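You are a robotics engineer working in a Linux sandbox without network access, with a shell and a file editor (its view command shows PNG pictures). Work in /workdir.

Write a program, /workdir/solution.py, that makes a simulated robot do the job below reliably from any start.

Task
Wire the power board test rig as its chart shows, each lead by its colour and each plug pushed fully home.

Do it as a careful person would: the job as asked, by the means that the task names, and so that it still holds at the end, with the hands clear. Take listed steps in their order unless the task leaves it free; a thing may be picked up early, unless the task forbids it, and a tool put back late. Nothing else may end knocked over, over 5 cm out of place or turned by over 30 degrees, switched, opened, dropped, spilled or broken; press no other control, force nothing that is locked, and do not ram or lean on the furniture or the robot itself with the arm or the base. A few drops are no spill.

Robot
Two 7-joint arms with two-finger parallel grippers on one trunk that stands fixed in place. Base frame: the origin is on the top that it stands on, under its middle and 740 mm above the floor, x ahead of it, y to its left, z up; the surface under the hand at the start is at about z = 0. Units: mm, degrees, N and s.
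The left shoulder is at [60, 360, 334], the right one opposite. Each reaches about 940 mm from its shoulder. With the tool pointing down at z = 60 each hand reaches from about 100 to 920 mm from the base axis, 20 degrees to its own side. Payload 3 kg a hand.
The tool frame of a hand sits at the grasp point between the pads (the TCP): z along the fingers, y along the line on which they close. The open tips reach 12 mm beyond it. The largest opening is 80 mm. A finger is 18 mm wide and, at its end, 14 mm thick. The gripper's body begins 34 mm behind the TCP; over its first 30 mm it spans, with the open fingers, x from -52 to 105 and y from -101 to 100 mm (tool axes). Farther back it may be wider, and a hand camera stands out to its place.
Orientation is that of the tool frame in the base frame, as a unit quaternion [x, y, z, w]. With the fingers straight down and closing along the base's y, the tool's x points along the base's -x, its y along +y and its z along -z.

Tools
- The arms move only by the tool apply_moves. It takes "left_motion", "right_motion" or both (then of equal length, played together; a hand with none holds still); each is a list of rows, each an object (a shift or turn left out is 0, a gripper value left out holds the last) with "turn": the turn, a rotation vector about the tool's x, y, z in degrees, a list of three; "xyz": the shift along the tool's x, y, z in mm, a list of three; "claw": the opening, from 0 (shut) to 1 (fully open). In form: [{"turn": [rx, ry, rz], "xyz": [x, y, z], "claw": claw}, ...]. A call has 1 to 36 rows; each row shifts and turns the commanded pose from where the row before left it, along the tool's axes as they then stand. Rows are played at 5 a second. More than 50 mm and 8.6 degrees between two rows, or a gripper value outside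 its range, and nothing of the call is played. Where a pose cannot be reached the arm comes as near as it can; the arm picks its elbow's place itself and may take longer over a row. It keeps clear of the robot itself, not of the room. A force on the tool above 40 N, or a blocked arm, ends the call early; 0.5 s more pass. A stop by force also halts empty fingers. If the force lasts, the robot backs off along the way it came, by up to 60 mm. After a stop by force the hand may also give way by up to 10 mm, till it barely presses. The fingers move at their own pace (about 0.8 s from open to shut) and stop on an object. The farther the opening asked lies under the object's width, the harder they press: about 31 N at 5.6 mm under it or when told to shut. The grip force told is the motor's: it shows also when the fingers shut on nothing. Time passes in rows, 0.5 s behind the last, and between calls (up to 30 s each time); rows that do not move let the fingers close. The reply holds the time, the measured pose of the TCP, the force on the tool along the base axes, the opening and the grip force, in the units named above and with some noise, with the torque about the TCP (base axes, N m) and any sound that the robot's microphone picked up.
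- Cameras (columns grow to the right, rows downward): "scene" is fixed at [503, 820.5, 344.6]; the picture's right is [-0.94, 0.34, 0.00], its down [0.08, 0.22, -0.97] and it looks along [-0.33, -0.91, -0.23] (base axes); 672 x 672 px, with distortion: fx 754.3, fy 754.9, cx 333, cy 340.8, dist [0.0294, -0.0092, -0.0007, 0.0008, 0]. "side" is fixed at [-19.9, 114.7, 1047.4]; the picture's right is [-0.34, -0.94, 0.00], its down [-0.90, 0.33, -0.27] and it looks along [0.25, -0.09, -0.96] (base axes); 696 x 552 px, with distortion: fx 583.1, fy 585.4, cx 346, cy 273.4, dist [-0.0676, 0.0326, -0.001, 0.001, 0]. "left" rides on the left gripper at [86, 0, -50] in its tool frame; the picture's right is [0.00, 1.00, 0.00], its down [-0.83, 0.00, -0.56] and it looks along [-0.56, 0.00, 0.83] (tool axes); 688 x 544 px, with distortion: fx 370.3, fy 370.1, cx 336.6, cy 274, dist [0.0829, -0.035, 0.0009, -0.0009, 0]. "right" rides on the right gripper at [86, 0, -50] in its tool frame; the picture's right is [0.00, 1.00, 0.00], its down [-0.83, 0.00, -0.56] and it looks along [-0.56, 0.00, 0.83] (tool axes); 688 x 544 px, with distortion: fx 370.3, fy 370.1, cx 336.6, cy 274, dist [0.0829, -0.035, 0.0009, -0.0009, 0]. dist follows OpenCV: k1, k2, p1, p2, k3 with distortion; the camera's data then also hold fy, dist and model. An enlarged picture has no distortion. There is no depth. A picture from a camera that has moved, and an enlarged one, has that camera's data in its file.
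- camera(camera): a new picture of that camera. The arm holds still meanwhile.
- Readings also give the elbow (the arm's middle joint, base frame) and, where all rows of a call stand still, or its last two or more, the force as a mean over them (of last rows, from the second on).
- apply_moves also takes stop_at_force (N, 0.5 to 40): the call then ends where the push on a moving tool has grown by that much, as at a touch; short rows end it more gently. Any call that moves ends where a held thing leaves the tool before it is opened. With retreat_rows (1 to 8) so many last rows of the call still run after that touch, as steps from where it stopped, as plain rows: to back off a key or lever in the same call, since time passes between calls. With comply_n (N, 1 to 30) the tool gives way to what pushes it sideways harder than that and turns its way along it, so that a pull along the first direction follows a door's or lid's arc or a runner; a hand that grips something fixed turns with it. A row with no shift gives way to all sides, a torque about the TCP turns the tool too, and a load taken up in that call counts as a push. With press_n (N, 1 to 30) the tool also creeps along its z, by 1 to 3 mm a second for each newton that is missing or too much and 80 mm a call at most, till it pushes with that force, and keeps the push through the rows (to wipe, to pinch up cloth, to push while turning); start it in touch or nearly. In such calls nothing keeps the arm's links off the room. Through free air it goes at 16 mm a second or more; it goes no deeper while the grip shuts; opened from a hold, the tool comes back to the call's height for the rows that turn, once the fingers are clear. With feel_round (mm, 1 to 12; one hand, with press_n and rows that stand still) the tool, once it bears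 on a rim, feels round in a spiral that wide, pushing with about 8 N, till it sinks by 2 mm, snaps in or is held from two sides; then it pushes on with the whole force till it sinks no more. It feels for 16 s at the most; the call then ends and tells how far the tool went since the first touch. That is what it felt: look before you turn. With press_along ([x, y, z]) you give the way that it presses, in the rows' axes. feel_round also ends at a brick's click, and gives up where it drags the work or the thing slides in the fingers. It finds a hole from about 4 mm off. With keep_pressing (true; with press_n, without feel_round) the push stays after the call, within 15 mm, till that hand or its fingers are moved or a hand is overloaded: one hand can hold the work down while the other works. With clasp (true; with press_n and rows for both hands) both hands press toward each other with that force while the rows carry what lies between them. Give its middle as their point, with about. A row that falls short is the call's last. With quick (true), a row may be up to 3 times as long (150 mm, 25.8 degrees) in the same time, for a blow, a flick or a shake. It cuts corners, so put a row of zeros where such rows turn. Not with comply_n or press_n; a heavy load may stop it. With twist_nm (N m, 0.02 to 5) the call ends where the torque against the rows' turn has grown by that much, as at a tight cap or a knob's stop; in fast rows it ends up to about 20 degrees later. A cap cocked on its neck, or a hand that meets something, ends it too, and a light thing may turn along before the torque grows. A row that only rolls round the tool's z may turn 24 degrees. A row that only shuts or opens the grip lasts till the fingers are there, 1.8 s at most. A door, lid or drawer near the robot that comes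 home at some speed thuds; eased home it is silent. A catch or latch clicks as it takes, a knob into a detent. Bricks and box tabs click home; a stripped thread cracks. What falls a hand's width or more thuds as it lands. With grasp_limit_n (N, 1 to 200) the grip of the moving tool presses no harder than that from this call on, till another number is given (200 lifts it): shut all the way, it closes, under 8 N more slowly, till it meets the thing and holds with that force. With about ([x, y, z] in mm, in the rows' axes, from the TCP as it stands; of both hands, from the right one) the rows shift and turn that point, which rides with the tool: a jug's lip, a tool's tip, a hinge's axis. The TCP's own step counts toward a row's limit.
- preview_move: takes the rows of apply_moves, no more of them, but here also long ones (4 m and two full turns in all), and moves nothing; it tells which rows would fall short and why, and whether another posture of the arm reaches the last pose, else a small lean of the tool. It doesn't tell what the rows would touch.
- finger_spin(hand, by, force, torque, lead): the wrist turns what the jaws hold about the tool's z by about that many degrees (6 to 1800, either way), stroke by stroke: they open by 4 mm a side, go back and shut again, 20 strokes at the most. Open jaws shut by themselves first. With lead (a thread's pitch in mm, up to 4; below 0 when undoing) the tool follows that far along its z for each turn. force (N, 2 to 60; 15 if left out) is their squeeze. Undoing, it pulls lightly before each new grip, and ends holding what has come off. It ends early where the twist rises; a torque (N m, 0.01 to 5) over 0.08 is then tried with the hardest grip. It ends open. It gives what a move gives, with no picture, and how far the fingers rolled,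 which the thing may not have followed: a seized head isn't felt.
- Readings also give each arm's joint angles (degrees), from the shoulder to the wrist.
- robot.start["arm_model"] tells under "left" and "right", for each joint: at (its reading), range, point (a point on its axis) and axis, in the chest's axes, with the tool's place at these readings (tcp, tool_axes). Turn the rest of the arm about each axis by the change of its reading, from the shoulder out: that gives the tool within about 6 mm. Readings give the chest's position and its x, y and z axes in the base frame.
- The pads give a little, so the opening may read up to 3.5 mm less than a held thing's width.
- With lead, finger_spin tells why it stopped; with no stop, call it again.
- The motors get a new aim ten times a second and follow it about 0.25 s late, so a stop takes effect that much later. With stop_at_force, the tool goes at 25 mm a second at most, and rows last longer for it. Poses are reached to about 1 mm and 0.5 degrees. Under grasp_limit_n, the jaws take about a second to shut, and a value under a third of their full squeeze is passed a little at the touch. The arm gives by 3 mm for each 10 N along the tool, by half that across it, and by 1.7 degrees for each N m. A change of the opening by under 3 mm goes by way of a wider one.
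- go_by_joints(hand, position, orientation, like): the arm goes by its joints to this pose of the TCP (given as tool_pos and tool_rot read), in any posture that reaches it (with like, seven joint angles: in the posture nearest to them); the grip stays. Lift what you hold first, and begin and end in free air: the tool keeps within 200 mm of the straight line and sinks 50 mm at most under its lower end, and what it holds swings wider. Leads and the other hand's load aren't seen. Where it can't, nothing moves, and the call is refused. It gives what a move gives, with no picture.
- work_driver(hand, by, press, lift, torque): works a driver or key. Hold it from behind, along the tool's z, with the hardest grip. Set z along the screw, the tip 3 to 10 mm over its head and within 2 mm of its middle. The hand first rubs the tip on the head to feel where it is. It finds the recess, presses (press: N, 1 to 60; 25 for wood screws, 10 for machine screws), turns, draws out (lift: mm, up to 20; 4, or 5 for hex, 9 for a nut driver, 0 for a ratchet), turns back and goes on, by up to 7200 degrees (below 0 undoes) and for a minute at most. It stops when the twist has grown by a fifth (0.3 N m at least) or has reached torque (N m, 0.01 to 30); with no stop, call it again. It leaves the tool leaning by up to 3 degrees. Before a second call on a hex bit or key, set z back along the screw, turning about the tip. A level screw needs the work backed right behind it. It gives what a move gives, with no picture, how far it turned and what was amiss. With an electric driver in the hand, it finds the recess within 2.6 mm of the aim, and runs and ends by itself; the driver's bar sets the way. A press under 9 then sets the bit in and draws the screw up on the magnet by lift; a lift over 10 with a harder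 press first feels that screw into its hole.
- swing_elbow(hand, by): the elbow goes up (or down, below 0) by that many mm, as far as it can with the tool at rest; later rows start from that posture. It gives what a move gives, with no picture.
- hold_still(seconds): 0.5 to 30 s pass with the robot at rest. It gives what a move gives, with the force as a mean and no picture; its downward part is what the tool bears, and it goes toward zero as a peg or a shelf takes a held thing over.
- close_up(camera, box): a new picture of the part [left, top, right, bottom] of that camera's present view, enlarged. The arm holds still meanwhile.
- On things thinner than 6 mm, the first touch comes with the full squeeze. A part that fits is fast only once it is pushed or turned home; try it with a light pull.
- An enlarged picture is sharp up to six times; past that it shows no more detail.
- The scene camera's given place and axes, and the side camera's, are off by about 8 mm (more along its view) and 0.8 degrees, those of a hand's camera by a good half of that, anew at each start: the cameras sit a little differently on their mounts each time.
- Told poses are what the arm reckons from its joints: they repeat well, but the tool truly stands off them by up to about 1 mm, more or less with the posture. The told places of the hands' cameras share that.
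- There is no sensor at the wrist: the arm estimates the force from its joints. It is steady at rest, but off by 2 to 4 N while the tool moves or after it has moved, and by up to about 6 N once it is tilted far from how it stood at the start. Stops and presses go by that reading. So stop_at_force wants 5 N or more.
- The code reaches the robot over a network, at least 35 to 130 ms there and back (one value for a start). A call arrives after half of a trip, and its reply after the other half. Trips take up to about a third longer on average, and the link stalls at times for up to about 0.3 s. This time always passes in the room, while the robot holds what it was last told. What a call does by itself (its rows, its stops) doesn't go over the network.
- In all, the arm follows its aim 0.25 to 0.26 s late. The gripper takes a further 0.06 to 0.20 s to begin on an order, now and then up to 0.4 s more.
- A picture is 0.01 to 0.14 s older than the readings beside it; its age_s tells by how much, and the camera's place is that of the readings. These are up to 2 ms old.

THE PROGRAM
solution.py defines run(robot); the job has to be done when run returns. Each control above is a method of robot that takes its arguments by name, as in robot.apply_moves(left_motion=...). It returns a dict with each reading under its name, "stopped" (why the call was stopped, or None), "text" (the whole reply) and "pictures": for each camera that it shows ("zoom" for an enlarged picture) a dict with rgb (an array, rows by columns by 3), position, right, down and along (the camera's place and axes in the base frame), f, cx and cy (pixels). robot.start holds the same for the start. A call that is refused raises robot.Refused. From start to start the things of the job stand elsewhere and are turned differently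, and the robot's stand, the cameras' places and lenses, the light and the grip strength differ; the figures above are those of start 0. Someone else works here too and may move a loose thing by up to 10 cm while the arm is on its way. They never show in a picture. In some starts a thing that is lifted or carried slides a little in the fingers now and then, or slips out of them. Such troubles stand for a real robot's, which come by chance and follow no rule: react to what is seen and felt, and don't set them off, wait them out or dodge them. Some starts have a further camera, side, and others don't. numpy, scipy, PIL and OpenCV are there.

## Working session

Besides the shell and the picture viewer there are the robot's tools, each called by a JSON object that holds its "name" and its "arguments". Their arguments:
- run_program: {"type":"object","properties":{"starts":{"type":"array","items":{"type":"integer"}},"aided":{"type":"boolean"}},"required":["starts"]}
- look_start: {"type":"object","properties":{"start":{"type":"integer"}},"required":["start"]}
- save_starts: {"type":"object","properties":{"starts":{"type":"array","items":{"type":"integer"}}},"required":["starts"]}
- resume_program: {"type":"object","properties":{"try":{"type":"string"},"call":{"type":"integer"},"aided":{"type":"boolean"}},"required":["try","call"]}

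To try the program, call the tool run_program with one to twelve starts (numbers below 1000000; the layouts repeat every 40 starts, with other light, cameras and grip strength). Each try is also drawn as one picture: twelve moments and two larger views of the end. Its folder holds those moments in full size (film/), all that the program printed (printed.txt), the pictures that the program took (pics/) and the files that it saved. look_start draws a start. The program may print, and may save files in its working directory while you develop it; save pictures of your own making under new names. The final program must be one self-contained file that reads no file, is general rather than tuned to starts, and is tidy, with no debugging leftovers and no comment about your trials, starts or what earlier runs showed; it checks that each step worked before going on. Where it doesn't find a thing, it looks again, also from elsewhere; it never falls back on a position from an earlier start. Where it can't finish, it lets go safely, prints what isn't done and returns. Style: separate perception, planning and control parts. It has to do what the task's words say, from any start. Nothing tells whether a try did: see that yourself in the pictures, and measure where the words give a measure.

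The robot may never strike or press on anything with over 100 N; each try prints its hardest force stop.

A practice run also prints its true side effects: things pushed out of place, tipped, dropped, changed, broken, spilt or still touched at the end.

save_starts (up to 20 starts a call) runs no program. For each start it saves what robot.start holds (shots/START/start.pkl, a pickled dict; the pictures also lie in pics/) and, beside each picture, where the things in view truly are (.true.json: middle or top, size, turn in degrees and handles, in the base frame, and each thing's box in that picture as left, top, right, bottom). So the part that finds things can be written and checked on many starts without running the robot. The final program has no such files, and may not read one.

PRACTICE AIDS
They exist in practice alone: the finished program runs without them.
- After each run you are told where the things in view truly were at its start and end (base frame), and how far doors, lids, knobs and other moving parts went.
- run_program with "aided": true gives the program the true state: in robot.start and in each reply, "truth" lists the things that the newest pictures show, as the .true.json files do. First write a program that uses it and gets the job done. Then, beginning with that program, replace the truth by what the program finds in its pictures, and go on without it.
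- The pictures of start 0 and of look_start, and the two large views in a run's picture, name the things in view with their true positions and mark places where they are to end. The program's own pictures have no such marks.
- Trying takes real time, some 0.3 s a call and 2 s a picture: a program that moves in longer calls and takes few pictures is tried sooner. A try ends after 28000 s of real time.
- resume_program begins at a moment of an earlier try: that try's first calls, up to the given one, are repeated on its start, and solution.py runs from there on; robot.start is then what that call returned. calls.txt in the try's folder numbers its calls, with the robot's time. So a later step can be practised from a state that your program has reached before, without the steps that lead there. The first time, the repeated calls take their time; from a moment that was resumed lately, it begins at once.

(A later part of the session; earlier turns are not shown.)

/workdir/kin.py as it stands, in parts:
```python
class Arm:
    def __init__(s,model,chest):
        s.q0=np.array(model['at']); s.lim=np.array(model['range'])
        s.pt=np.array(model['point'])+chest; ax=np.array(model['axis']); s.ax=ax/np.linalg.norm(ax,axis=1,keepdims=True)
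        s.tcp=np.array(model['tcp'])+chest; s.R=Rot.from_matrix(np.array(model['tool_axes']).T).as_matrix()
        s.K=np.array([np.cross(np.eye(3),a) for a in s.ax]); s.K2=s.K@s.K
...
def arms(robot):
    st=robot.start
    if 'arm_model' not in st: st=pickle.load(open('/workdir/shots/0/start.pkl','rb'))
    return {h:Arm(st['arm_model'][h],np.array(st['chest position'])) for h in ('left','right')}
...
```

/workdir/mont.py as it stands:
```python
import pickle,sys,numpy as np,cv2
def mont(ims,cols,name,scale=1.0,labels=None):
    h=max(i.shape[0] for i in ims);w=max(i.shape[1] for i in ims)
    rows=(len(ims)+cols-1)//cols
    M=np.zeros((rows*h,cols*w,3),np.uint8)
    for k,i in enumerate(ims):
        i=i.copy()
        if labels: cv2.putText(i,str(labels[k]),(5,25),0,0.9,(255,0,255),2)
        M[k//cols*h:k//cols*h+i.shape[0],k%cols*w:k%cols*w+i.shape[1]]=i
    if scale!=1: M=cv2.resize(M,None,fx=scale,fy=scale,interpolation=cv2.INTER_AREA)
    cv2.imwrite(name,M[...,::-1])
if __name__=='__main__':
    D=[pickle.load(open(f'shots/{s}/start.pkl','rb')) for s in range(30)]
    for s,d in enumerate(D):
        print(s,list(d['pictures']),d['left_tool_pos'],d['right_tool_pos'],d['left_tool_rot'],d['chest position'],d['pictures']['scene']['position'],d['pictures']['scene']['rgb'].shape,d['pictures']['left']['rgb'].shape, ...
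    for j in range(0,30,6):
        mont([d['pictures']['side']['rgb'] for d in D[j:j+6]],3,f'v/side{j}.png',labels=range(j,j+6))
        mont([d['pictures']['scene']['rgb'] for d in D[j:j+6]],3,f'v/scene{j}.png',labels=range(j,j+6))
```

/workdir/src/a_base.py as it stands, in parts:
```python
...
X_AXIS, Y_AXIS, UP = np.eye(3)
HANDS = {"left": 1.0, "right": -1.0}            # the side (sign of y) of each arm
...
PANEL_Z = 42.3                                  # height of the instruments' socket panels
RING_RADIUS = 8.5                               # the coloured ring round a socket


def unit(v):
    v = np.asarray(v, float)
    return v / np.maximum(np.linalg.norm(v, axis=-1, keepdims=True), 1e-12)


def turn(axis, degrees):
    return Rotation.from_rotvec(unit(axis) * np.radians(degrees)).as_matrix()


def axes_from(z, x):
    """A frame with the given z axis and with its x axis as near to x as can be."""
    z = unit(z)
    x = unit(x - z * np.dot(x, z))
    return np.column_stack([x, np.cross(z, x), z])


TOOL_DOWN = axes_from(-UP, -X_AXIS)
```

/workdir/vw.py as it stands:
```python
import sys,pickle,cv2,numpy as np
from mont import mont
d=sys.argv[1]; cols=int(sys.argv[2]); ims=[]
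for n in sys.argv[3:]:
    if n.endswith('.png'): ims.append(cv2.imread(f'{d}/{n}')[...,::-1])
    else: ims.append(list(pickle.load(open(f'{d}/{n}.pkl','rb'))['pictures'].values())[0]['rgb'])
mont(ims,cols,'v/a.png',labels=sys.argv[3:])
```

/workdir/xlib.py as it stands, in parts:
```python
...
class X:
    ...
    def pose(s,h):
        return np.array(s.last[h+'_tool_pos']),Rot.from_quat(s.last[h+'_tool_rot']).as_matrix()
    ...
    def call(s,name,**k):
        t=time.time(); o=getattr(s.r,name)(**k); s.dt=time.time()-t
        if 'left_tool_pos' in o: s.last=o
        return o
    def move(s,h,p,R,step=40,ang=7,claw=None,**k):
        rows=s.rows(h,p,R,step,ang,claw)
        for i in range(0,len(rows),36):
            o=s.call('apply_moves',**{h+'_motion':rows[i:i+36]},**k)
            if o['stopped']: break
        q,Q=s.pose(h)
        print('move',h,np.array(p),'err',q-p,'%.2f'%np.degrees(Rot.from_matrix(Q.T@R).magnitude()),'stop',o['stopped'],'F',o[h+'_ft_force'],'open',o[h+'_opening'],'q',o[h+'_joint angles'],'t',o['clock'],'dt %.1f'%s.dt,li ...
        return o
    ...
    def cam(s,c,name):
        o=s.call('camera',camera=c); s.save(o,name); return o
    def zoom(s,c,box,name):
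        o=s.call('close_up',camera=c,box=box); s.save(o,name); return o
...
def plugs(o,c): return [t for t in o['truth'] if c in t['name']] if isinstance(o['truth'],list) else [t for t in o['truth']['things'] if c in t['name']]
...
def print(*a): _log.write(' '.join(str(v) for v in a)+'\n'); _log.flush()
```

```bash
cd /workdir; rm v/a.png; r=$(ls -d runs/* | tail -1); cut -c1-480 $r/log.txt | grep -v '^right\|^chest' | sed 's/ q \[.*//'; python3 vw.py $r 3 b c d e f g; cat $r/calls.txt | tail -1
```

```text
follow [ 0.6 -0.2  0.2] 0.19 None [29.1, -11.8, 29.9, 162.8, -42.5, 44.9, -128.6] [-2.2, 1.6, -0.4] 18.1
follow [-0.3 -0.2 -0.7] 0.36 None [21.7, -3.8, 22.0, 160.9, -125.1, 27.2, -205.7] [-3.2, 1.4, 0.7] 23.3
follow [ 0.1 -0.3  0.9] 0.50 None [21.7, 6.7, 21.9, 158.3, -133.0, 34.8, -197.9] [-3.6, 1.8, 1.5] 24.4
[{'name': 'red test lead', 'centre': [319.0, 131.0, 57.0], 'corners': [[239.0, 86.0, 6.0], [239.0, 86.0, 6.0], [369.0, 112.0, 115.0], [353.0, 153.0, 94.0]], 'top_z': 122.0}, {'name': 'red banana plug', 'centre': [366.0, 109.0, 74.0], 'size': [11.0, 11.0, 46.0], 'yaw': -9.0, 'tilt': 1, 'foot_top_z': [51.0, 97.0]}, {'name': 'red banana plug', 'centre': [216.0, 69.0, 6.0], 'size': [11.0, 11.0, 46.0], 'yaw': -64.0, 'tilt': 90, 'foot_top_z': [0.0, 11.0]}]
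move left [356.5 110.1  81.8] err [-0.1  0.2  0.7] 0.00 stop None F [-2.8, 1.8, 1.2] open 10.7
['left_ft_force: [-2.8, 1.8, 1.2]', 'left_torque: [-0.11, -0.31, -0.11]'] []
move left [356.5 110.1  79.5] err [-0.2  0.1  0. ] 0.00 stop None F [-2.5, 2.0, 1.2] open 10.7
['left_ft_force: [-2.5, 2.0, 1.2]', 'left_torque: [-0.15, -0.26, -0.16]'] []
move left [356.5 110.1  76.5] err [-0.1  0.1 -0.1] 0.00 stop None F [-2.5, 2.3, 1.4] open 10.7
['left_ft_force: [-2.5, 2.3, 1.4]', 'left_torque: [-0.19, -0.32, -0.15]'] []
move left [356.5 110.1  73.4] err [ 0.2 -0.1  2.9] 0.38 stop None F [-3.8, 3.6, 11.2] open 10.7
['left_ft_force: [-3.8, 3.6, 11.2]', 'left_torque: [-0.16, -0.4, -0.05]'] []
move left [356.5 110.1  73.3] err [ 0.4 -0.4  2.9] 0.48 stop None F [-4.7, 5.1, 20.0] open 10.7
['left_ft_force: [-4.7, 5.1, 20.0]', 'left_torque: [-0.19, -0.41, -0.04]'] []
move left [356.5 110.1  73.2] err [ 0.8 -0.1  2.7] 0.36 stop None F [-4.6, 2.9, 28.6] open 10.7
['left_ft_force: [-4.6, 2.9, 28.6]', 'left_torque: [-0.1, -0.54, -0.07]'] []
move left [356.5 110.1  72.9] err [ 0.8 -0.5  2.9] 0.59 stop None F [-3.4, 3.4, 37.2] open 10.7
['left_ft_force: [-3.4, 3.4, 37.2]', 'left_torque: [-0.22, -0.57, -0.12]'] []
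move left [356.5 110.1  72.8] err [ 0.6 -0.6  2.9] 0.58 stop stopped in row 3 (left hand): the force on the tool passed its limit at 40 N (the readings are from after the stop); the commanded pose is now the measured one F [-2.0, 2.0, -0.3] open 10.7
['left_ft_force: [-2.0, 2.0, -0.3]', 'left_torque: [-0.14, -0.2, -0.07]'] []
[{'name': 'red test lead', 'centre': [319.0, 132.0, 52.0], 'corners': [[238.0, 87.0, 6.0], [238.0, 87.0, 6.0], [369.0, 111.0, 106.0], [355.0, 154.0, 87.0]], 'top_z': 114.0}, {'name': 'red banana plug', 'centre': [366.0, 108.0, 65.0], 'size': [11.0, 11.0, 46.0], 'yaw': -9.0, 'tilt': 1, 'foot_top_z': [42.0, 88.0]}, {'name': 'red banana plug', 'centre': [216.0, 69.0, 6.0], 'size': [11.0, 11.0, 46.0], 'yaw': -55.0, 'tilt': 90, 'foot_top_z': [0.0, 11.0]}]
move left [315.09 117.3  117.64] err [-0.19 -0.2  -0.44] 0.00 stop None F [-1.6, 1.9, -1.3] open 19.6
[{'name': 'red test lead', 'centre': [321.0, 147.0, 30.0], 'corners': [[242.0, 114.0, 4.0], [231.0, 91.0, 6.0], [405.0, 126.0, 48.0], [405.0, 152.0, 44.0]], 'top_z': 48.0}, {'name': 'red banana plug', 'centre': [390.0, 102.0, 48.0], 'size': [11.0, 11.0, 46.0], 'yaw': -33.0, 'tilt': 90, 'foot_top_z': [42.0, 54.0]}, {'name': 'red banana plug', 'centre': [215.0, 67.0, 6.0], 'size': [11.0, 11.0, 46.0], 'yaw': 147.0, 'tilt': 90, 'foot_top_z': [0.0, 12.0]}]
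move left [314.9 117.1 217.2] err [0.6 0.3 0.4] 0.11 stop None F [-1.4, 2.0, -1.0] open 19.6
35 41.6 s close_up
```

View /workdir/v/a.png

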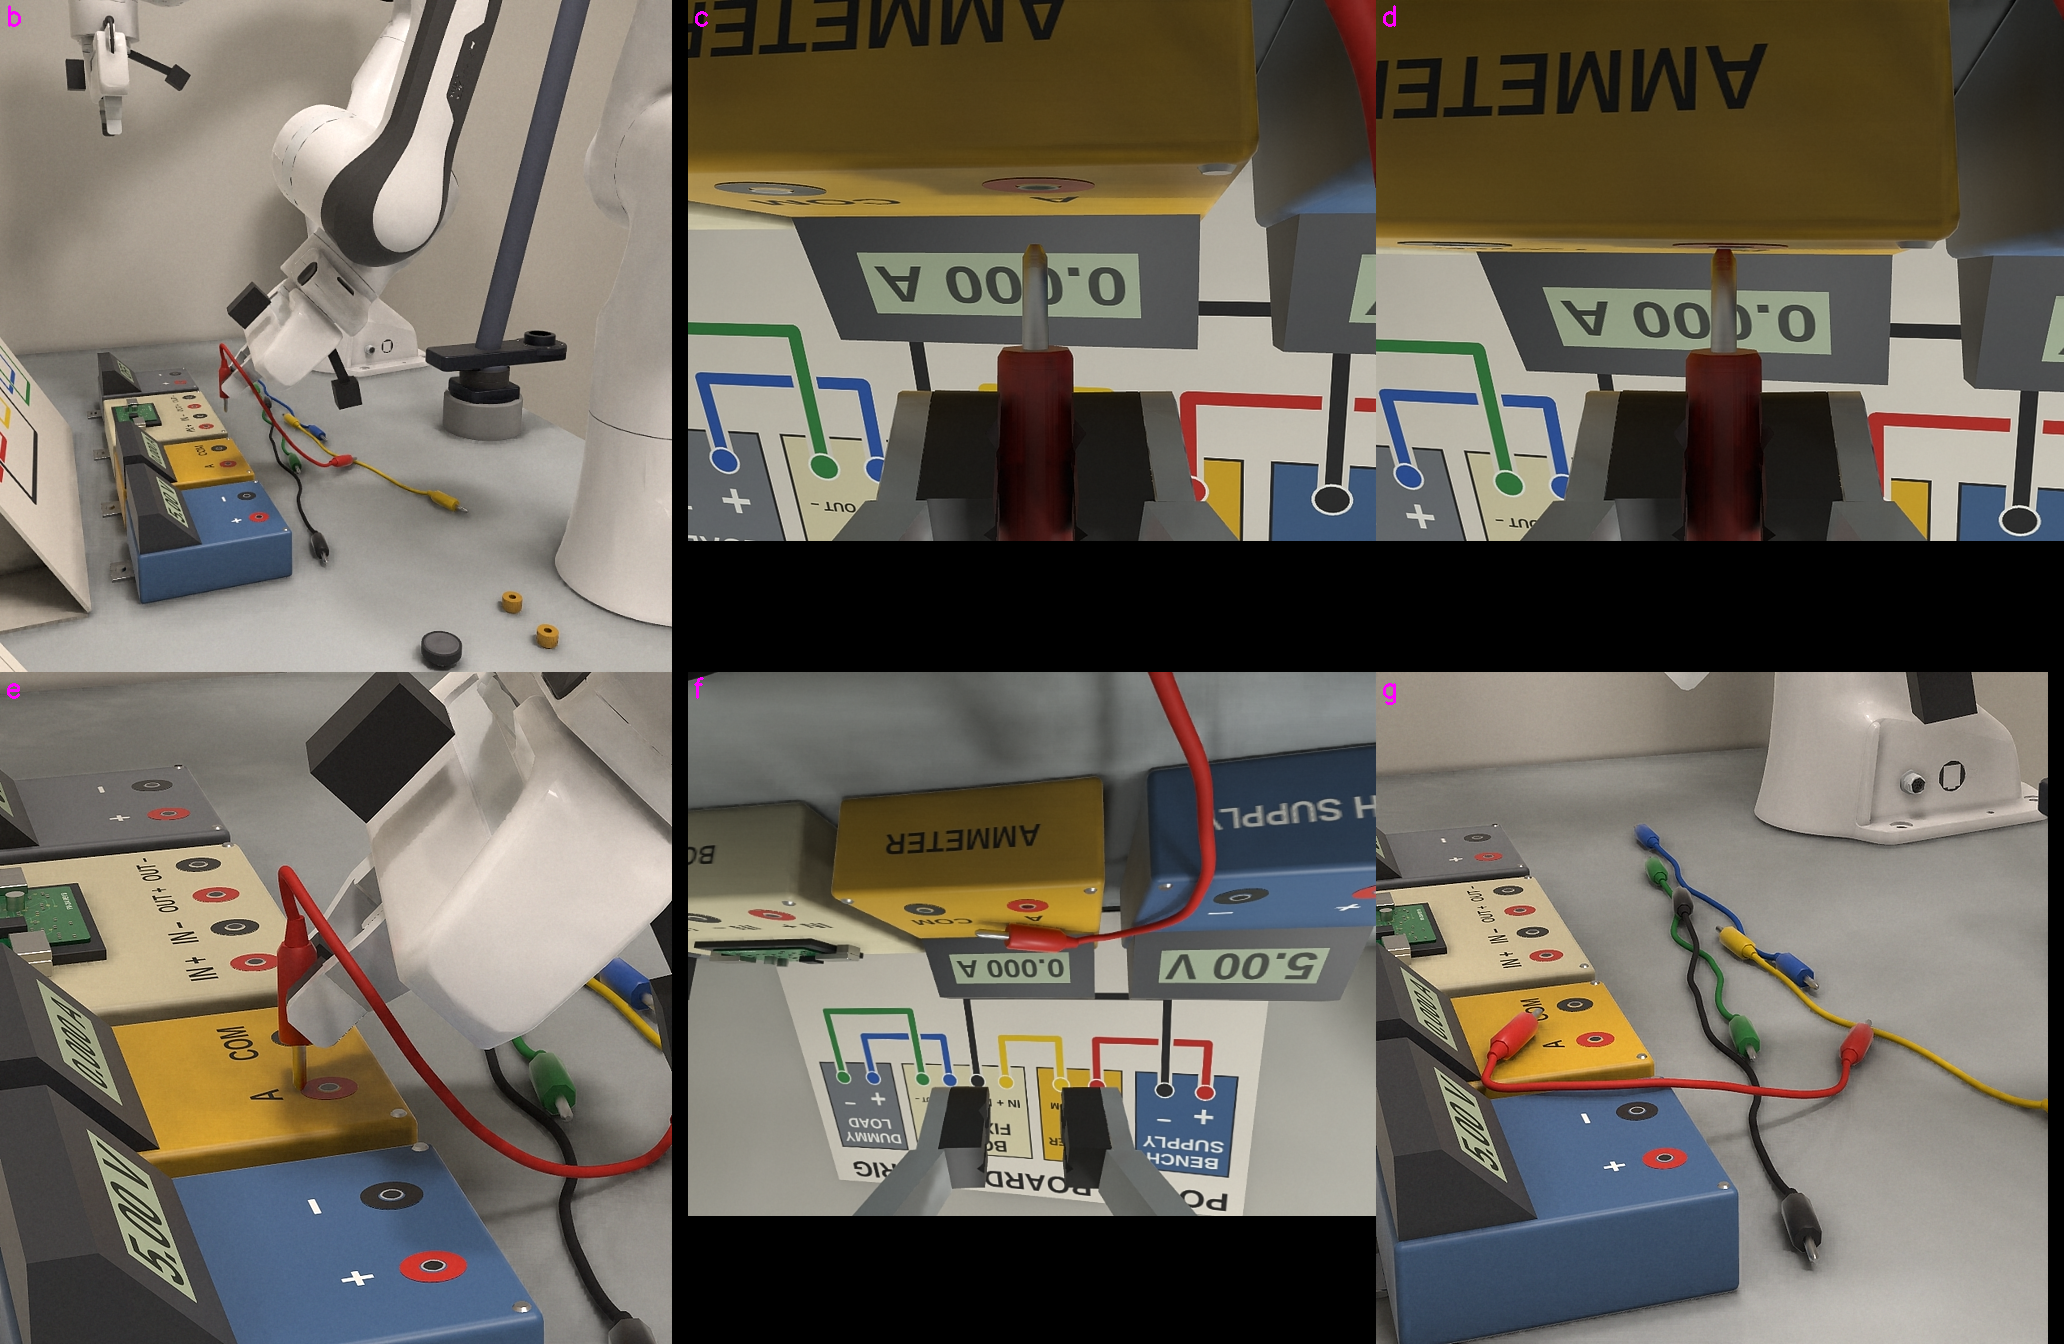

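```bash
cd /workdir; cat > e1.py <<'E'
def run(robot):
    x=X(robot); h='left'
    x.call('hold_still',seconds=0.5)
    p,R=x.pose(h); x.move(h,[349.0,111.4,80],R)
    o=x.zoom(h,[200,200,470,500],'c'); print(plugs(o,'red banana'))
    for i in range(22):
        o=x.call('apply_moves',left_motion=[{'xyz':(R.T@[0,0,-1.5]).tolist()},{},{}])
        print(o['left_tool_pos'],o['left_mean force'],o['left_opening'],o['stopped'],[k+str(v) for k,v in o.items() if 'sound' in k or 'heard' in k], [t['centre'] for t in plugs(o,'red banana')])
        if o['stopped'] or o['left_mean force'][2]>28: break
    o=x.zoom(h,[200,200,470,500],'d'); print(plugs(o,'red banana'))
    x.call('apply_moves',left_motion=[{'xyz':(R.T@[0,0,7]).tolist()},{'claw':0.25},{}])
    p,R=x.pose(h); x.move(h,p-R[:,2]*60,R,15)
    o=x.cam(h,'f'); print(plugs(o,'red'))
    p,R=x.pose(h); x.move(h,p+[0,0,100],R)
    x.zoom('scene',[130,300,430,600],'g')
    x.zoom('side',[150,150,450,400],'h')
E
cat xlib.py kin.py e1.py > solution.py
```

```text
(no output)
```

{"name": "resume_program", "arguments": {"try": "runs/007_start0", "call": 19, "aided": true}}

```text
start 0: the program ran to its end; ended at 56 s after 29 calls; force stops 0; side effects: none; picture: runs/008_start0/film.png
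truly, at the start (base frame, mm): red test lead middle [198.0, 75.0, 4.0]; red banana plug middle [209.0, 224.0, 6.0], turned 2.0 degrees; red banana plug middle [173.0, -74.0, 6.0], turned -10.0 degrees; yellow test lead middle [198.0, 51.0, 2.0]; yellow banana plug middle [152.0, 195.0, 6.0], turned 13.0 degrees; yellow banana plug middle [232.0, -97.0, 6.0], turned 2.0 degrees; black test lead middle [277.0, 34.0, 3.0]; black banana plug middle [304.0, 239.0, 6.0], turned -11.0 degrees; black banana plug middle [243.0, -170.0, 9.0], turned 170.0 degrees; blue test lead middle [222.0, -181.0, 2.0]; blue banana plug middle [213.0, -30.0, 6.0], turned 1.0 degrees; blue banana plug middle [226.0, -333.0, 6.0], turned -4.0 degrees; green test lead middle [254.0, -99.0, 2.0]; green banana plug middle [269.0, 52.0, 6.0], turned -13.0 degrees; green banana plug middle [240.0, -250.0, 6.0], turned -13.0 degrees; wiring chart middle [596.0, 57.0, 133.0], turned -90.0 degrees
truly, at the end (base frame, mm): red test lead middle [313.0, 138.0, 43.0]; red banana plug middle [358.0, 110.0, 49.0], turned -10.0 degrees; red banana plug middle [216.0, 69.0, 6.0], turned -22.0 degrees; yellow test lead middle [200.0, 51.0, 2.0]; yellow banana plug middle [152.0, 195.0, 6.0], turned 13.0 degrees; yellow banana plug middle [232.0, -97.0, 6.0], turned 2.0 degrees; black test lead middle [277.0, 34.0, 3.0]; black banana plug middle [304.0, 239.0, 6.0], turned -11.0 degrees; black banana plug middle [243.0, -170.0, 9.0], turned 170.0 degrees; blue test lead middle [222.0, -181.0, 2.0]; blue banana plug middle [213.0, -30.0, 6.0], turned 2.0 degrees; blue banana plug middle [226.0, -333.0, 6.0], turned -4.0 degrees; green test lead middle [254.0, -99.0, 2.0]; green banana plug middle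 [269.0, 52.0, 6.0], turned -13.0 degrees; green banana plug middle [240.0, -250.0, 6.0], turned -13.0 degrees; wiring chart middle [596.0, 57.0, 133.0], turned -90.0 degrees
```

```bash
cd /workdir; rm v/a.png; r=$(ls -d runs/* | tail -1); cut -c1-480 $r/log.txt | grep -v '^right\|^chest' | sed 's/ q \[.*//'; python3 vw.py $r 3 f g h; cat $r/calls.txt | tail -1
```

```text
move left [349.  111.4  80. ] err [-0.1  0.4  0.6] 0.00 stop None F [-1.5, 2.5, 0.8] open 10.7
[{'name': 'red banana plug', 'centre': [358.0, 110.0, 70.0], 'size': [11.0, 11.0, 46.0], 'yaw': -9.0, 'tilt': 1, 'foot_top_z': [47.0, 94.0]}, {'name': 'red banana plug', 'centre': [216.0, 69.0, 6.0], 'size': [11.0, 11.0, 46.0], 'yaw': -76.0, 'tilt': 90, 'foot_top_z': [0.0, 11.0]}]
[348.9, 111.7, 79.0] [-1.61, 2.57, 0.87] 10.7 None [] [[358.0, 110.0, 69.0], [216.0, 69.0, 6.0]]
[348.9, 111.8, 77.3] [-1.98, 2.84, 1.16] 10.7 None [] [[358.0, 110.0, 67.0], [216.0, 69.0, 6.0]]
[349.1, 111.7, 76.2] [-2.26, 3.1, 1.42] 10.7 None [] [[358.0, 110.0, 66.0], [216.0, 69.0, 6.0]]
[349.1, 111.7, 74.1] [-1.96, 2.84, 0.95] 10.7 None [] [[358.0, 110.0, 64.0], [216.0, 69.0, 6.0]]
[349.0, 111.7, 73.2] [-2.11, 2.64, 1.09] 10.7 None [] [[358.0, 110.0, 63.0], [216.0, 69.0, 6.0]]
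[349.2, 111.9, 71.4] [-1.61, 3.44, 2.5] 10.7 None [] [[358.0, 110.0, 61.0], [216.0, 69.0, 6.0]]
[349.2, 111.9, 70.6] [-2.03, 3.81, 4.05] 10.7 None [] [[358.0, 110.0, 60.0], [216.0, 69.0, 6.0]]
[349.2, 111.8, 68.9] [-2.01, 4.06, 4.26] 10.7 None [] [[358.0, 110.0, 59.0], [216.0, 69.0, 6.0]]
[349.3, 111.8, 67.2] [-2.1, 2.33, 4.25] 10.7 None [] [[358.0, 110.0, 57.0], [216.0, 69.0, 6.0]]
[349.0, 112.0, 65.7] [-1.55, 1.97, 4.63] 10.7 None [] [[358.0, 110.0, 56.0], [216.0, 69.0, 6.0]]
[349.2, 112.0, 64.8] [-1.49, 2.18, 6.49] 10.7 None [] [[358.0, 110.0, 55.0], [216.0, 69.0, 6.0]]
[349.3, 111.8, 64.0] [-1.57, 2.62, 9.62] 10.7 None [] [[358.0, 110.0, 54.0], [216.0, 69.0, 6.0]]
[349.1, 111.7, 63.5] [-1.91, 2.98, 11.73] 10.7 None [] [[358.0, 110.0, 53.0], [216.0, 69.0, 6.0]]
[349.1, 112.0, 61.1] [-1.62, 2.59, 9.52] 10.7 None [] [[358.0, 110.0, 51.0], [216.0, 69.0, 6.0]]
[349.1, 111.7, 59.7] [-1.59, 2.35, 9.43] 10.7 None ['heardsnap'] [[358.0, 110.0, 49.0], [216.0, 69.0, 6.0]]
[349.1, 111.6, 59.2] [-2.41, 3.13, 14.46] 10.7 None [] [[358.0, 110.0, 49.0], [216.0, 69.0, 6.0]]
[349.0, 111.6, 59.2] [-2.91, 3.7, 18.71] 10.7 None [] [[358.0, 110.0, 49.0], [216.0, 69.0, 6.0]]
[349.0, 111.5, 59.2] [-3.22, 4.18, 21.83] 10.7 None [] [[358.0, 110.0, 49.0], [216.0, 69.0, 6.0]]
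[348.8, 111.6, 58.9] [-3.54, 4.96, 28.62] 10.7 None [] [[358.0, 110.0, 49.0], [216.0, 69.0, 6.0]]
[{'name': 'red banana plug', 'centre': [358.0, 110.0, 49.0], 'size': [11.0, 11.0, 46.0], 'yaw': -9.0, 'tilt': 0, 'foot_top_z': [26.0, 72.0]}, {'name': 'red banana plug', 'centre': [216.0, 69.0, 6.0], 'size': [11.0, 11.0, 46.0], 'yaw': -25.0, 'tilt': 90, 'foot_top_z': [0.0, 11.0]}]
move left [307.31 119.48 100.24] err [-0.41  0.12  0.26] 0.11 stop None F [-1.9, 2.9, 1.9] open 19.6
[{'name': 'red test lead', 'centre': [313.0, 138.0, 43.0], 'corners': [[248.0, 107.0, 2.0], [236.0, 89.0, 6.0], [362.0, 112.0, 90.0], [346.0, 162.0, 69.0]], 'top_z': 98.0}, {'name': 'red banana plug', 'centre': [358.0, 110.0, 49.0], 'size': [11.0, 11.0, 46.0], 'yaw': -10.0, 'tilt': 0, 'foot_top_z': [26.0, 72.0]}, {'name': 'red banana plug', 'centre': [216.0, 69.0, 6.0], 'size': [11.0, 11.0, 46.0], 'yaw': -22.0, 'tilt': 90, 'foot_top_z': [0.0, 11.0]}]
move left [306.9 119.6 200.5] err [ 0.3 -0.7 -0.6] 0.11 stop None F [-2.9, 1.7, -1.5] open 19.6
48 56.4 s close_up
```

View /workdir/v/a.png

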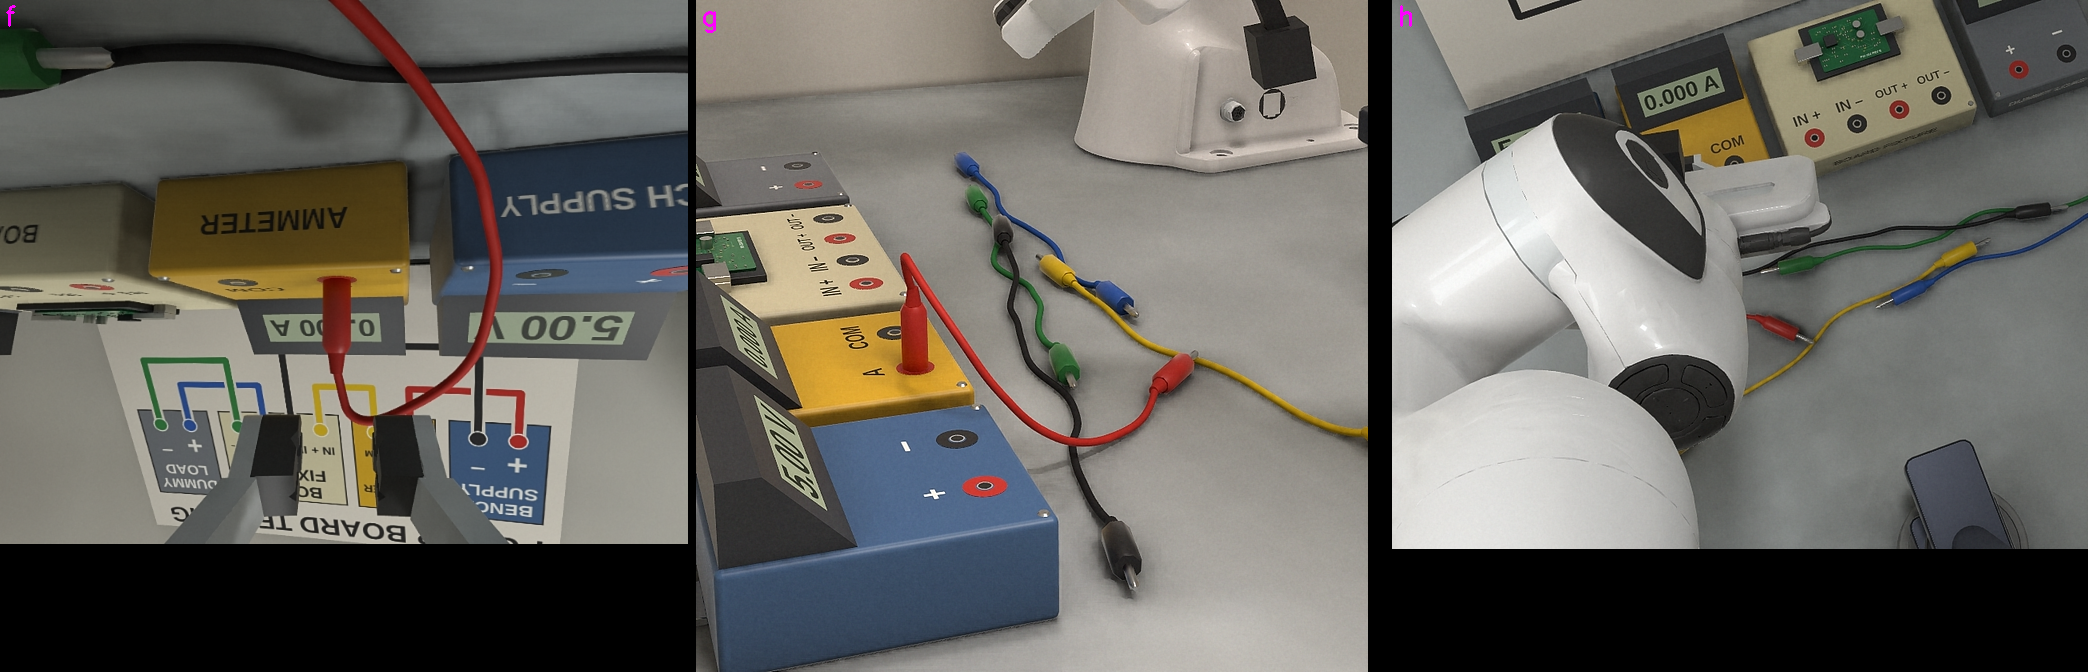

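```bash
cd /workdir; cat > src/g_arm.py <<'E'


# ======================================================================================
# Planning
# ======================================================================================

# ---- The arms and the room -----------------------------------------------------------

# Spheres (x, y, z, radius) in the tool frame that cover the wrist, the hand and its camera.
WRIST_SPHERES = [(0, 0, -242, 52), (0, 0, -197, 50), (0, 0, -160, 46), (0, 0, -125, 46), (0, 62, -122, 30)]
HAND_SPHERES = ([(0, y, -78, 30) for y in (-75, -38, 0, 38, 75)]
                + [(x, y, -43, 9) for x in (-12, 12) for y in np.linspace(-93, 93, 11)]
                + [(-47, y, z, 6) for y in (-11, 11) for z in (-50, -76)]
                + [(89, 0, -66, 19), (58, 0, -80, 10)]
                + [(0, y, z, 9) for y, z in ((-16, 0), (16, 0), (-24, -22), (24, -22))])
TOOL_SPHERES = np.array(WRIST_SPHERES + HAND_SPHERES, float)
UPPER_ARM, FOREARM, WRIST = slice(0, 5), slice(7, 11), slice(13, 20)    # indices into Arm.spheres
HAND, FINGERS = slice(20, None), slice(-4, None)


class Arm:
    """Kinematics of one arm. Postures q come in arrays with one row of joint angles each."""

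    def __init__(self, name, model, chest, chest_axes):
        self.name = name
        self.limits = np.array(model["range"], float)
        self.reference = np.array(model["at"], float)
        self.points = np.array(model["point"]) @ chest_axes + chest
        self.axes = unit(np.array(model["axis"]) @ chest_axes)
        self.tcp = np.array(model["tcp"]) @ chest_axes + chest
        self.tool = Rotation.from_matrix((np.array(model["tool_axes"]) @ chest_axes).T).as_matrix()
        self.skew = np.array([np.cross(np.eye(3), axis) for axis in self.axes])

    def frames(self, q):
        """The tool's place and axes, and each joint's point and axis."""
        angle = np.radians(np.atleast_2d(q) - self.reference)[..., None, None]
        joints = np.eye(3) + np.sin(angle) * self.skew + (1 - np.cos(angle)) * (self.skew @ self.skew)
        turned = np.broadcast_to(np.eye(3), (len(angle), 3, 3))
        shift = np.zeros((len(angle), 3))
        points, axes = [], []
        for j in range(7):
            points.append(turned @ self.points[j] + shift)
            axes.append(turned @ self.axes[j])
            turned = turned @ joints[:, j]
            shift = points[-1] - turned @ self.points[j]
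        return turned @ self.tcp + shift, turned @ self.tool, np.stack(points, 1), np.stack(axes, 1)

    def solve(self, q, position, axes=None, steps=4):
        """Moves the joints as little as possible to a tool pose, as the robot's own control does.

        Without axes only the place is held. Also returns what is left of the error, in mm.
        """
        lever = 300.0
        q = np.array(np.atleast_2d(q), float)
        for _ in range(steps):
            at, tool, points, joint_axes = self.frames(q)
            error = (position - at) / lever
            jacobian = np.cross(joint_axes, at[:, None] - points) / lever
            if axes is not None:
                twist = Rotation.from_matrix(axes @ tool.transpose(0, 2, 1), assume_valid=True).as_rotvec()
                error = np.concatenate([error, twist], 1)
                jacobian = np.concatenate([jacobian, joint_axes], 2)
            normal = jacobian.transpose(0, 2, 1) @ jacobian + 1e-4 * np.eye(error.shape[1])
            change = (jacobian @ np.linalg.solve(normal, error[..., None]))[..., 0]
            change *= np.minimum(1, 0.5 / np.maximum(np.abs(change).max(1, keepdims=True), 1e-9))
            q = np.clip(q + np.degrees(change), *self.limits.T)
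        return q, np.linalg.norm(error, axis=1) * lever

    def postures(self, position, axes, tries=160):
        """A spread of the postures that reach a tool pose."""
        seeds = np.random.default_rng(0).uniform(*self.limits.T, (tries, 7))
        q, error = self.solve(seeds, position, axes, steps=28)
        q = q[error < 0.5]
        return q[np.unique(np.round(q / 14), axis=0, return_index=True)[1]]

    def joint_margin(self, q):
        return np.minimum(q - self.limits[:, 0], self.limits[:, 1] - q).min(-1)

    def spheres(self, q):
        at, tool, points, axes = self.frames(q)
        shoulder, elbow, wrist = points[:, 1], points[:, 3], points[:, 5]
        forearm = axes[:, 4] * np.sign(np.sum(axes[:, 4] * (wrist - elbow), 1))[:, None]
        links = [(shoulder + k * axes[:, 1], 62) for k in (-60, 60)]
        links += [(shoulder + k * (points[:, 2] - shoulder), 62) for k in (0.35, 0.6, 0.85)]
        links += [(elbow + k * axes[:, 3], 58) for k in (-50, 50)]
        links += [(wrist - k * forearm, 60) for k in (370, 300, 230)]
        links += [(wrist - k * forearm + side * axes[:, 5], 38) for k, side in ((170, 60), (115, 78), (65, 85))]
        links += [(wrist + 65 * axes[:, 5], 55), (wrist, 55)]
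        centres = np.concatenate([np.stack([centre for centre, _ in links], 1),
                                  at[:, None] + TOOL_SPHERES[:, :3] @ tool.transpose(0, 2, 1)], 1)
        return centres, np.concatenate([[radius for _, radius in links], TOOL_SPHERES[:, 3]])


def box_distance(points, low, high):
    beyond = np.maximum(np.asarray(low) - points, points - np.asarray(high))
    return np.sqrt(np.sum(np.maximum(beyond, 0) ** 2, -1)) + np.minimum(beyond.max(-1), 0)


def segment_distance(points, start, end):
    offset, span = points - np.asarray(start, float), np.subtract(end, start, dtype=float)
    along = np.clip(offset @ span / (span @ span), 0, 1)
    return np.sqrt(np.sum((offset - along[..., None] * span) ** 2, -1))


def sphere_gaps(centres, radii, other_centres, other_radii):
    """For each sphere, the gap to the nearest of the others."""
    square = (np.sum(centres ** 2, -1)[..., None] + np.sum(other_centres ** 2, -1)[..., None, :]
              - 2 * centres @ np.swapaxes(other_centres, -1, -2))
    return (np.sqrt(np.maximum(square, 0)) - other_radii).min(-1) - radii


class Room:
    """What the arms must keep clear of. The rig's parts are placed from its sockets."""

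    def __init__(self, arms):
        self.arms = arms
        self.resting = {}                       # each arm's posture while the other one works
        self.plugged = []                       # the sockets that hold a plug
        self.row_x = self.left_y = self.right_y = None

    def place_rig(self, sockets):
        self.row_x, self.left_y, self.right_y = sockets[:, 0].mean(), sockets[0, 1] + 33, sockets[-1, 1] - 31

    @property
    def front_x(self):
        return self.row_x - 19

    def furniture_distance(self, points, in_transit):
        x, z = points[..., 0] - self.row_x, points[..., 2]
        cases = box_distance(points, (self.front_x, self.right_y, -99), (self.row_x + 108, self.left_y, PANEL_Z))
        displays = np.maximum(
            box_distance(points, (self.row_x + 55, self.right_y, 0), (self.row_x + 108, self.left_y, 100)),
            (55 - x) * 0.84 + (z - PANEL_Z) * 0.54)
        chart = np.maximum((122 - x) * 0.955 + z * 0.296, z - 275)
        gaps = [z, cases, displays, chart, 320 - x, points[..., 1] - (self.right_y - 290)]
        for socket in self.plugged:
            gaps.append(segment_distance(points, socket, socket + 34 * UP) - PLUG_RADIUS)
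        if in_transit:
            gaps.append(z - 30)
            for socket in self.plugged:
                gaps.append(box_distance(points, socket - (50, 70, 50), socket + (30, 70, 45)))
        return np.min(gaps, 0)

    def robot_gaps(self, arm, centres, radii):
        """Each sphere's gap to the trunk with its camera post, to both arms' bases and to the other arm."""
        gaps = np.min([segment_distance(centres, (0, 0, -50), (0, 0, 20)) - 62,
                       box_distance(centres, (-106, -28, 60), (88, 28, 117)),
                       segment_distance(centres, (-9, 0, 107), (-200, 0, 1020)) - 25], 0) - radii
        for other in self.arms.values():
            foot = other.points[0] * (1, 1, 0)
            base = np.minimum(segment_distance(centres, foot, other.points[0]) - 66,
                              box_distance(centres, foot - (160, 95, 50), foot + (70, 95, 45))) - radii
            first = FOREARM.start if other is arm else 0
            gaps[:, first:] = np.minimum(gaps, base)[:, first:]
            if other is not arm:
                other_centres, other_radii = other.spheres(self.resting[other.name])
                gaps = np.minimum(gaps, sphere_gaps(centres, radii, other_centres[0], other_radii) - 10)
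        for part, own in ((slice(WRIST.start, None), UPPER_ARM), (HAND, slice(FOREARM.start, WRIST.start))):
            gaps[:, part] = np.minimum(gaps[:, part], sphere_gaps(centres[:, part], radii[part],
                                                                  centres[:, own], radii[own]))
        return gaps

    def safety(self, arm, q, in_transit=False):
        """1 where a posture has ample room in every respect, down to 0 at a touch or a joint's limit."""
        q = np.atleast_2d(q)
        centres, radii = arm.spheres(q)
        wanted = np.full(len(radii), 30.0)
        wanted[HAND] = 20.0 if in_transit else 7.0
        furniture = (self.furniture_distance(centres, in_transit) - radii) / wanted
        if not in_transit:
            furniture[:, FINGERS] = np.maximum(furniture[:, FINGERS], np.where(centres[:, FINGERS, 2] < 0, 0, -9))
            furniture[:, FINGERS] = 1 + np.minimum(furniture[:, FINGERS], 0)
        body = self.robot_gaps(arm, centres, radii).min(1)
        return np.min([furniture.min(1), (body - 6) / 24, arm.joint_margin(q) / 10, np.ones(len(q))], 0)
E
sed -i 's/, assume_valid=True//' src/g_arm.py
python3 - <<'E'
s=open('/workdir/src/a_base.py').read()
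s=s.replace("RING_RADIUS = 8.5                               # the coloured ring round a socket\n","""RING_RADIUS = 8.5                               # the coloured ring round a socket
PLUG_RADIUS, BARREL_LENGTH = 5.5, 30.0          # a plug's coloured barrel
PIN_RADIUS, PIN_LENGTH = 2.0, 16.0
CABLE_RADIUS = 2.2
""")
open('/workdir/src/a_base.py','w').write(s)
s=open('/workdir/src/g_arm.py').read()
s=s.replace("""            furniture[:, FINGERS] = np.maximum(furniture[:, FINGERS], np.where(centres[:, FINGERS, 2] < 0, 0, -9))
            furniture[:, FINGERS] = 1 + np.minimum(furniture[:, FINGERS], 0)
""","""            furniture[:, FINGERS] += 0.8
""")
open('/workdir/src/g_arm.py','w').write(s)
E
cat > load.py <<'E'
import glob,pickle,time,sys
for f in sorted(glob.glob('/workdir/src/[a-z]_*.py')): exec(compile(open(f).read(),f,'exec'))
np.set_printoptions(precision=2, suppress=True, linewidth=190)
def load_arms(s=0):
    st=pickle.load(open(f'/workdir/shots/{s}/start.pkl','rb'))
    return {h:Arm(h,st['arm_model'][h],np.array(st['chest position']),np.array(st['chest axes'])) for h in HANDS}
SY=np.array([232.3,188.2,110,65.8,-5.3,-43.4,-81.4,-119.5,-190.5,-234.6])
def mksock(x,dy): return np.c_[np.full(10,x),SY+dy,np.full(10,42.3)]
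E
cat > t.py <<'E'
exec(open('load.py').read())
A=load_arms(); room=Room(A)
for h,s in HANDS.items():
    room.resting[h]=A[h].solve(A[h].reference,np.array([330,380*s,420]),TOOL_DOWN,30)[0][0]
for x in (358,308):
  room.place_rig(mksock(x,0)); room.left_y+=100; room.right_y-=100
  print('x',x)
  for y in (290,232,188,110,50,0,-50,-110,-190,-235,-290,-335):
    out='%5d '%y
    for h in HANDS:
      for yaw in (-40,-30,-20,-10,0,10,20,30,40):
        R=turn(UP,yaw)@axes_from([1,0,-1],np.array([-1,0,-1.])); p=np.array([x,y,64])-turn(UP,yaw)@[9.6,0,0]
        q=A[h].postures(p,R)
        s=room.safety(A[h],q) if len(q) else np.array([-1])
        # winding class: twist 180 reached from natural pick (J7+J5 ~ positive) or flipped
        c=(q[:,4]+q[:,6]>-150) if len(q) else np.array([True])
        f=lambda m:('%d'%min(9,int(s[m].max()*10)) if m.any() and s[m].max()>0 else '.')
        out+=f(c)+f(~c)+' '
      out+='  |  '
    print(out)
E
time python3 t.py
```

```text
x 358
  290 92 4. .. .. .2 .6 .9 .9 58   |  .. .. 1. 0. 5. 8. 9. 9. 93   |  
  232 6. .. .. 04 19 49 69 89 99   |  .. .. 1. 3. 4. 5. 9. 9. 99   |  
  188 2. .. 10 49 69 99 99 99 59   |  .. .. 0. 2. 1. 3. 9. 99 99   |  
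  110 1. 62 99 99 99 99 49 39 .9   |  .5 00 .. .. 0. 5. 79 99 99   |  
   50 70 99 99 69 59 07 .5 .7 .9   |  .8 .3 .0 .. 2. 59 99 99 97   |  
    0 93 99 89 59 19 .1 .2 .5 .9   |  .9 .5 .2 21 09 29 89 99 93   |  
  -50 97 99 99 59 1. .. .. .3 .8   |  .9 .7 05 27 39 79 99 99 70   |  
 -110 99 99 79 5. .. .. .. 00 .5   |  .9 39 69 19 59 39 59 62 1.   |  
 -190 99 99 9. 3. 2. 2. 0. .. ..   |  59 79 69 89 99 99 2. .. 3.   |  
 -235 99 9. 9. 5. 4. 2. 1. 0. ..   |  99 89 99 99 88 33 .. .. 5.   |  
 -290 93 9. 9. 8. 5. 0. 1. 1. 0.   |  88 79 89 66 22 .. .. 4. 6.   |  
 -335 9. 9. 9. 3. .. .. 3. 7. ..   |  59 58 55 22 .. .. 2. 5. 8.   |  
x 308
  290 .. .. .. .. .. .. .3 .5 .1   |  .. .. .. .. .. .. 6. 9. 9.   |  
  232 .. .. .. .. .4 66 .9 24 86   |  .. .. .. .. .. 1. 9. 9. 99   |  
  188 .. .. .2 66 79 49 37 89 99   |  .. .. .. .. .. .. 5. 94 99   |  
  110 .. 68 99 99 99 99 99 99 49   |  .9 .5 .0 .. .. 0. 69 79 99   |  
   50 74 99 89 69 49 38 39 29 19   |  .9 .8 .4 .1 .0 38 69 79 99   |  
    0 99 99 99 39 .7 .4 16 .9 .9   |  .9 .9 .6 .4 .7 39 99 99 99   |  
  -50 99 79 69 38 .0 .1 .4 .8 .9   |  .9 .9 .8 .8 .9 59 79 79 64   |  
 -110 99 79 69 0. .. .. .0 .5 .9   |  .9 .9 29 .9 29 39 89 88 ..   |  
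 -190 99 93 5. .. .. .. .. .. ..   |  69 88 77 69 89 66 21 .. ..   |  
 -235 99 9. 9. 1. .. .. .. .. ..   |  76 44 68 76 43 .. .. .. ..   |  
 -290 9. 9. 6. .. .. .. .. .. ..   |  50 45 63 .. .. .. .. .. ..   |  
 -335 9. 6. .. .. .. .. .. .. ..   |  22 33 .. .. .. .. .. .. 0.   |  
real	0m11.134s
user	0m10.519s
sys	0m0.292s
```

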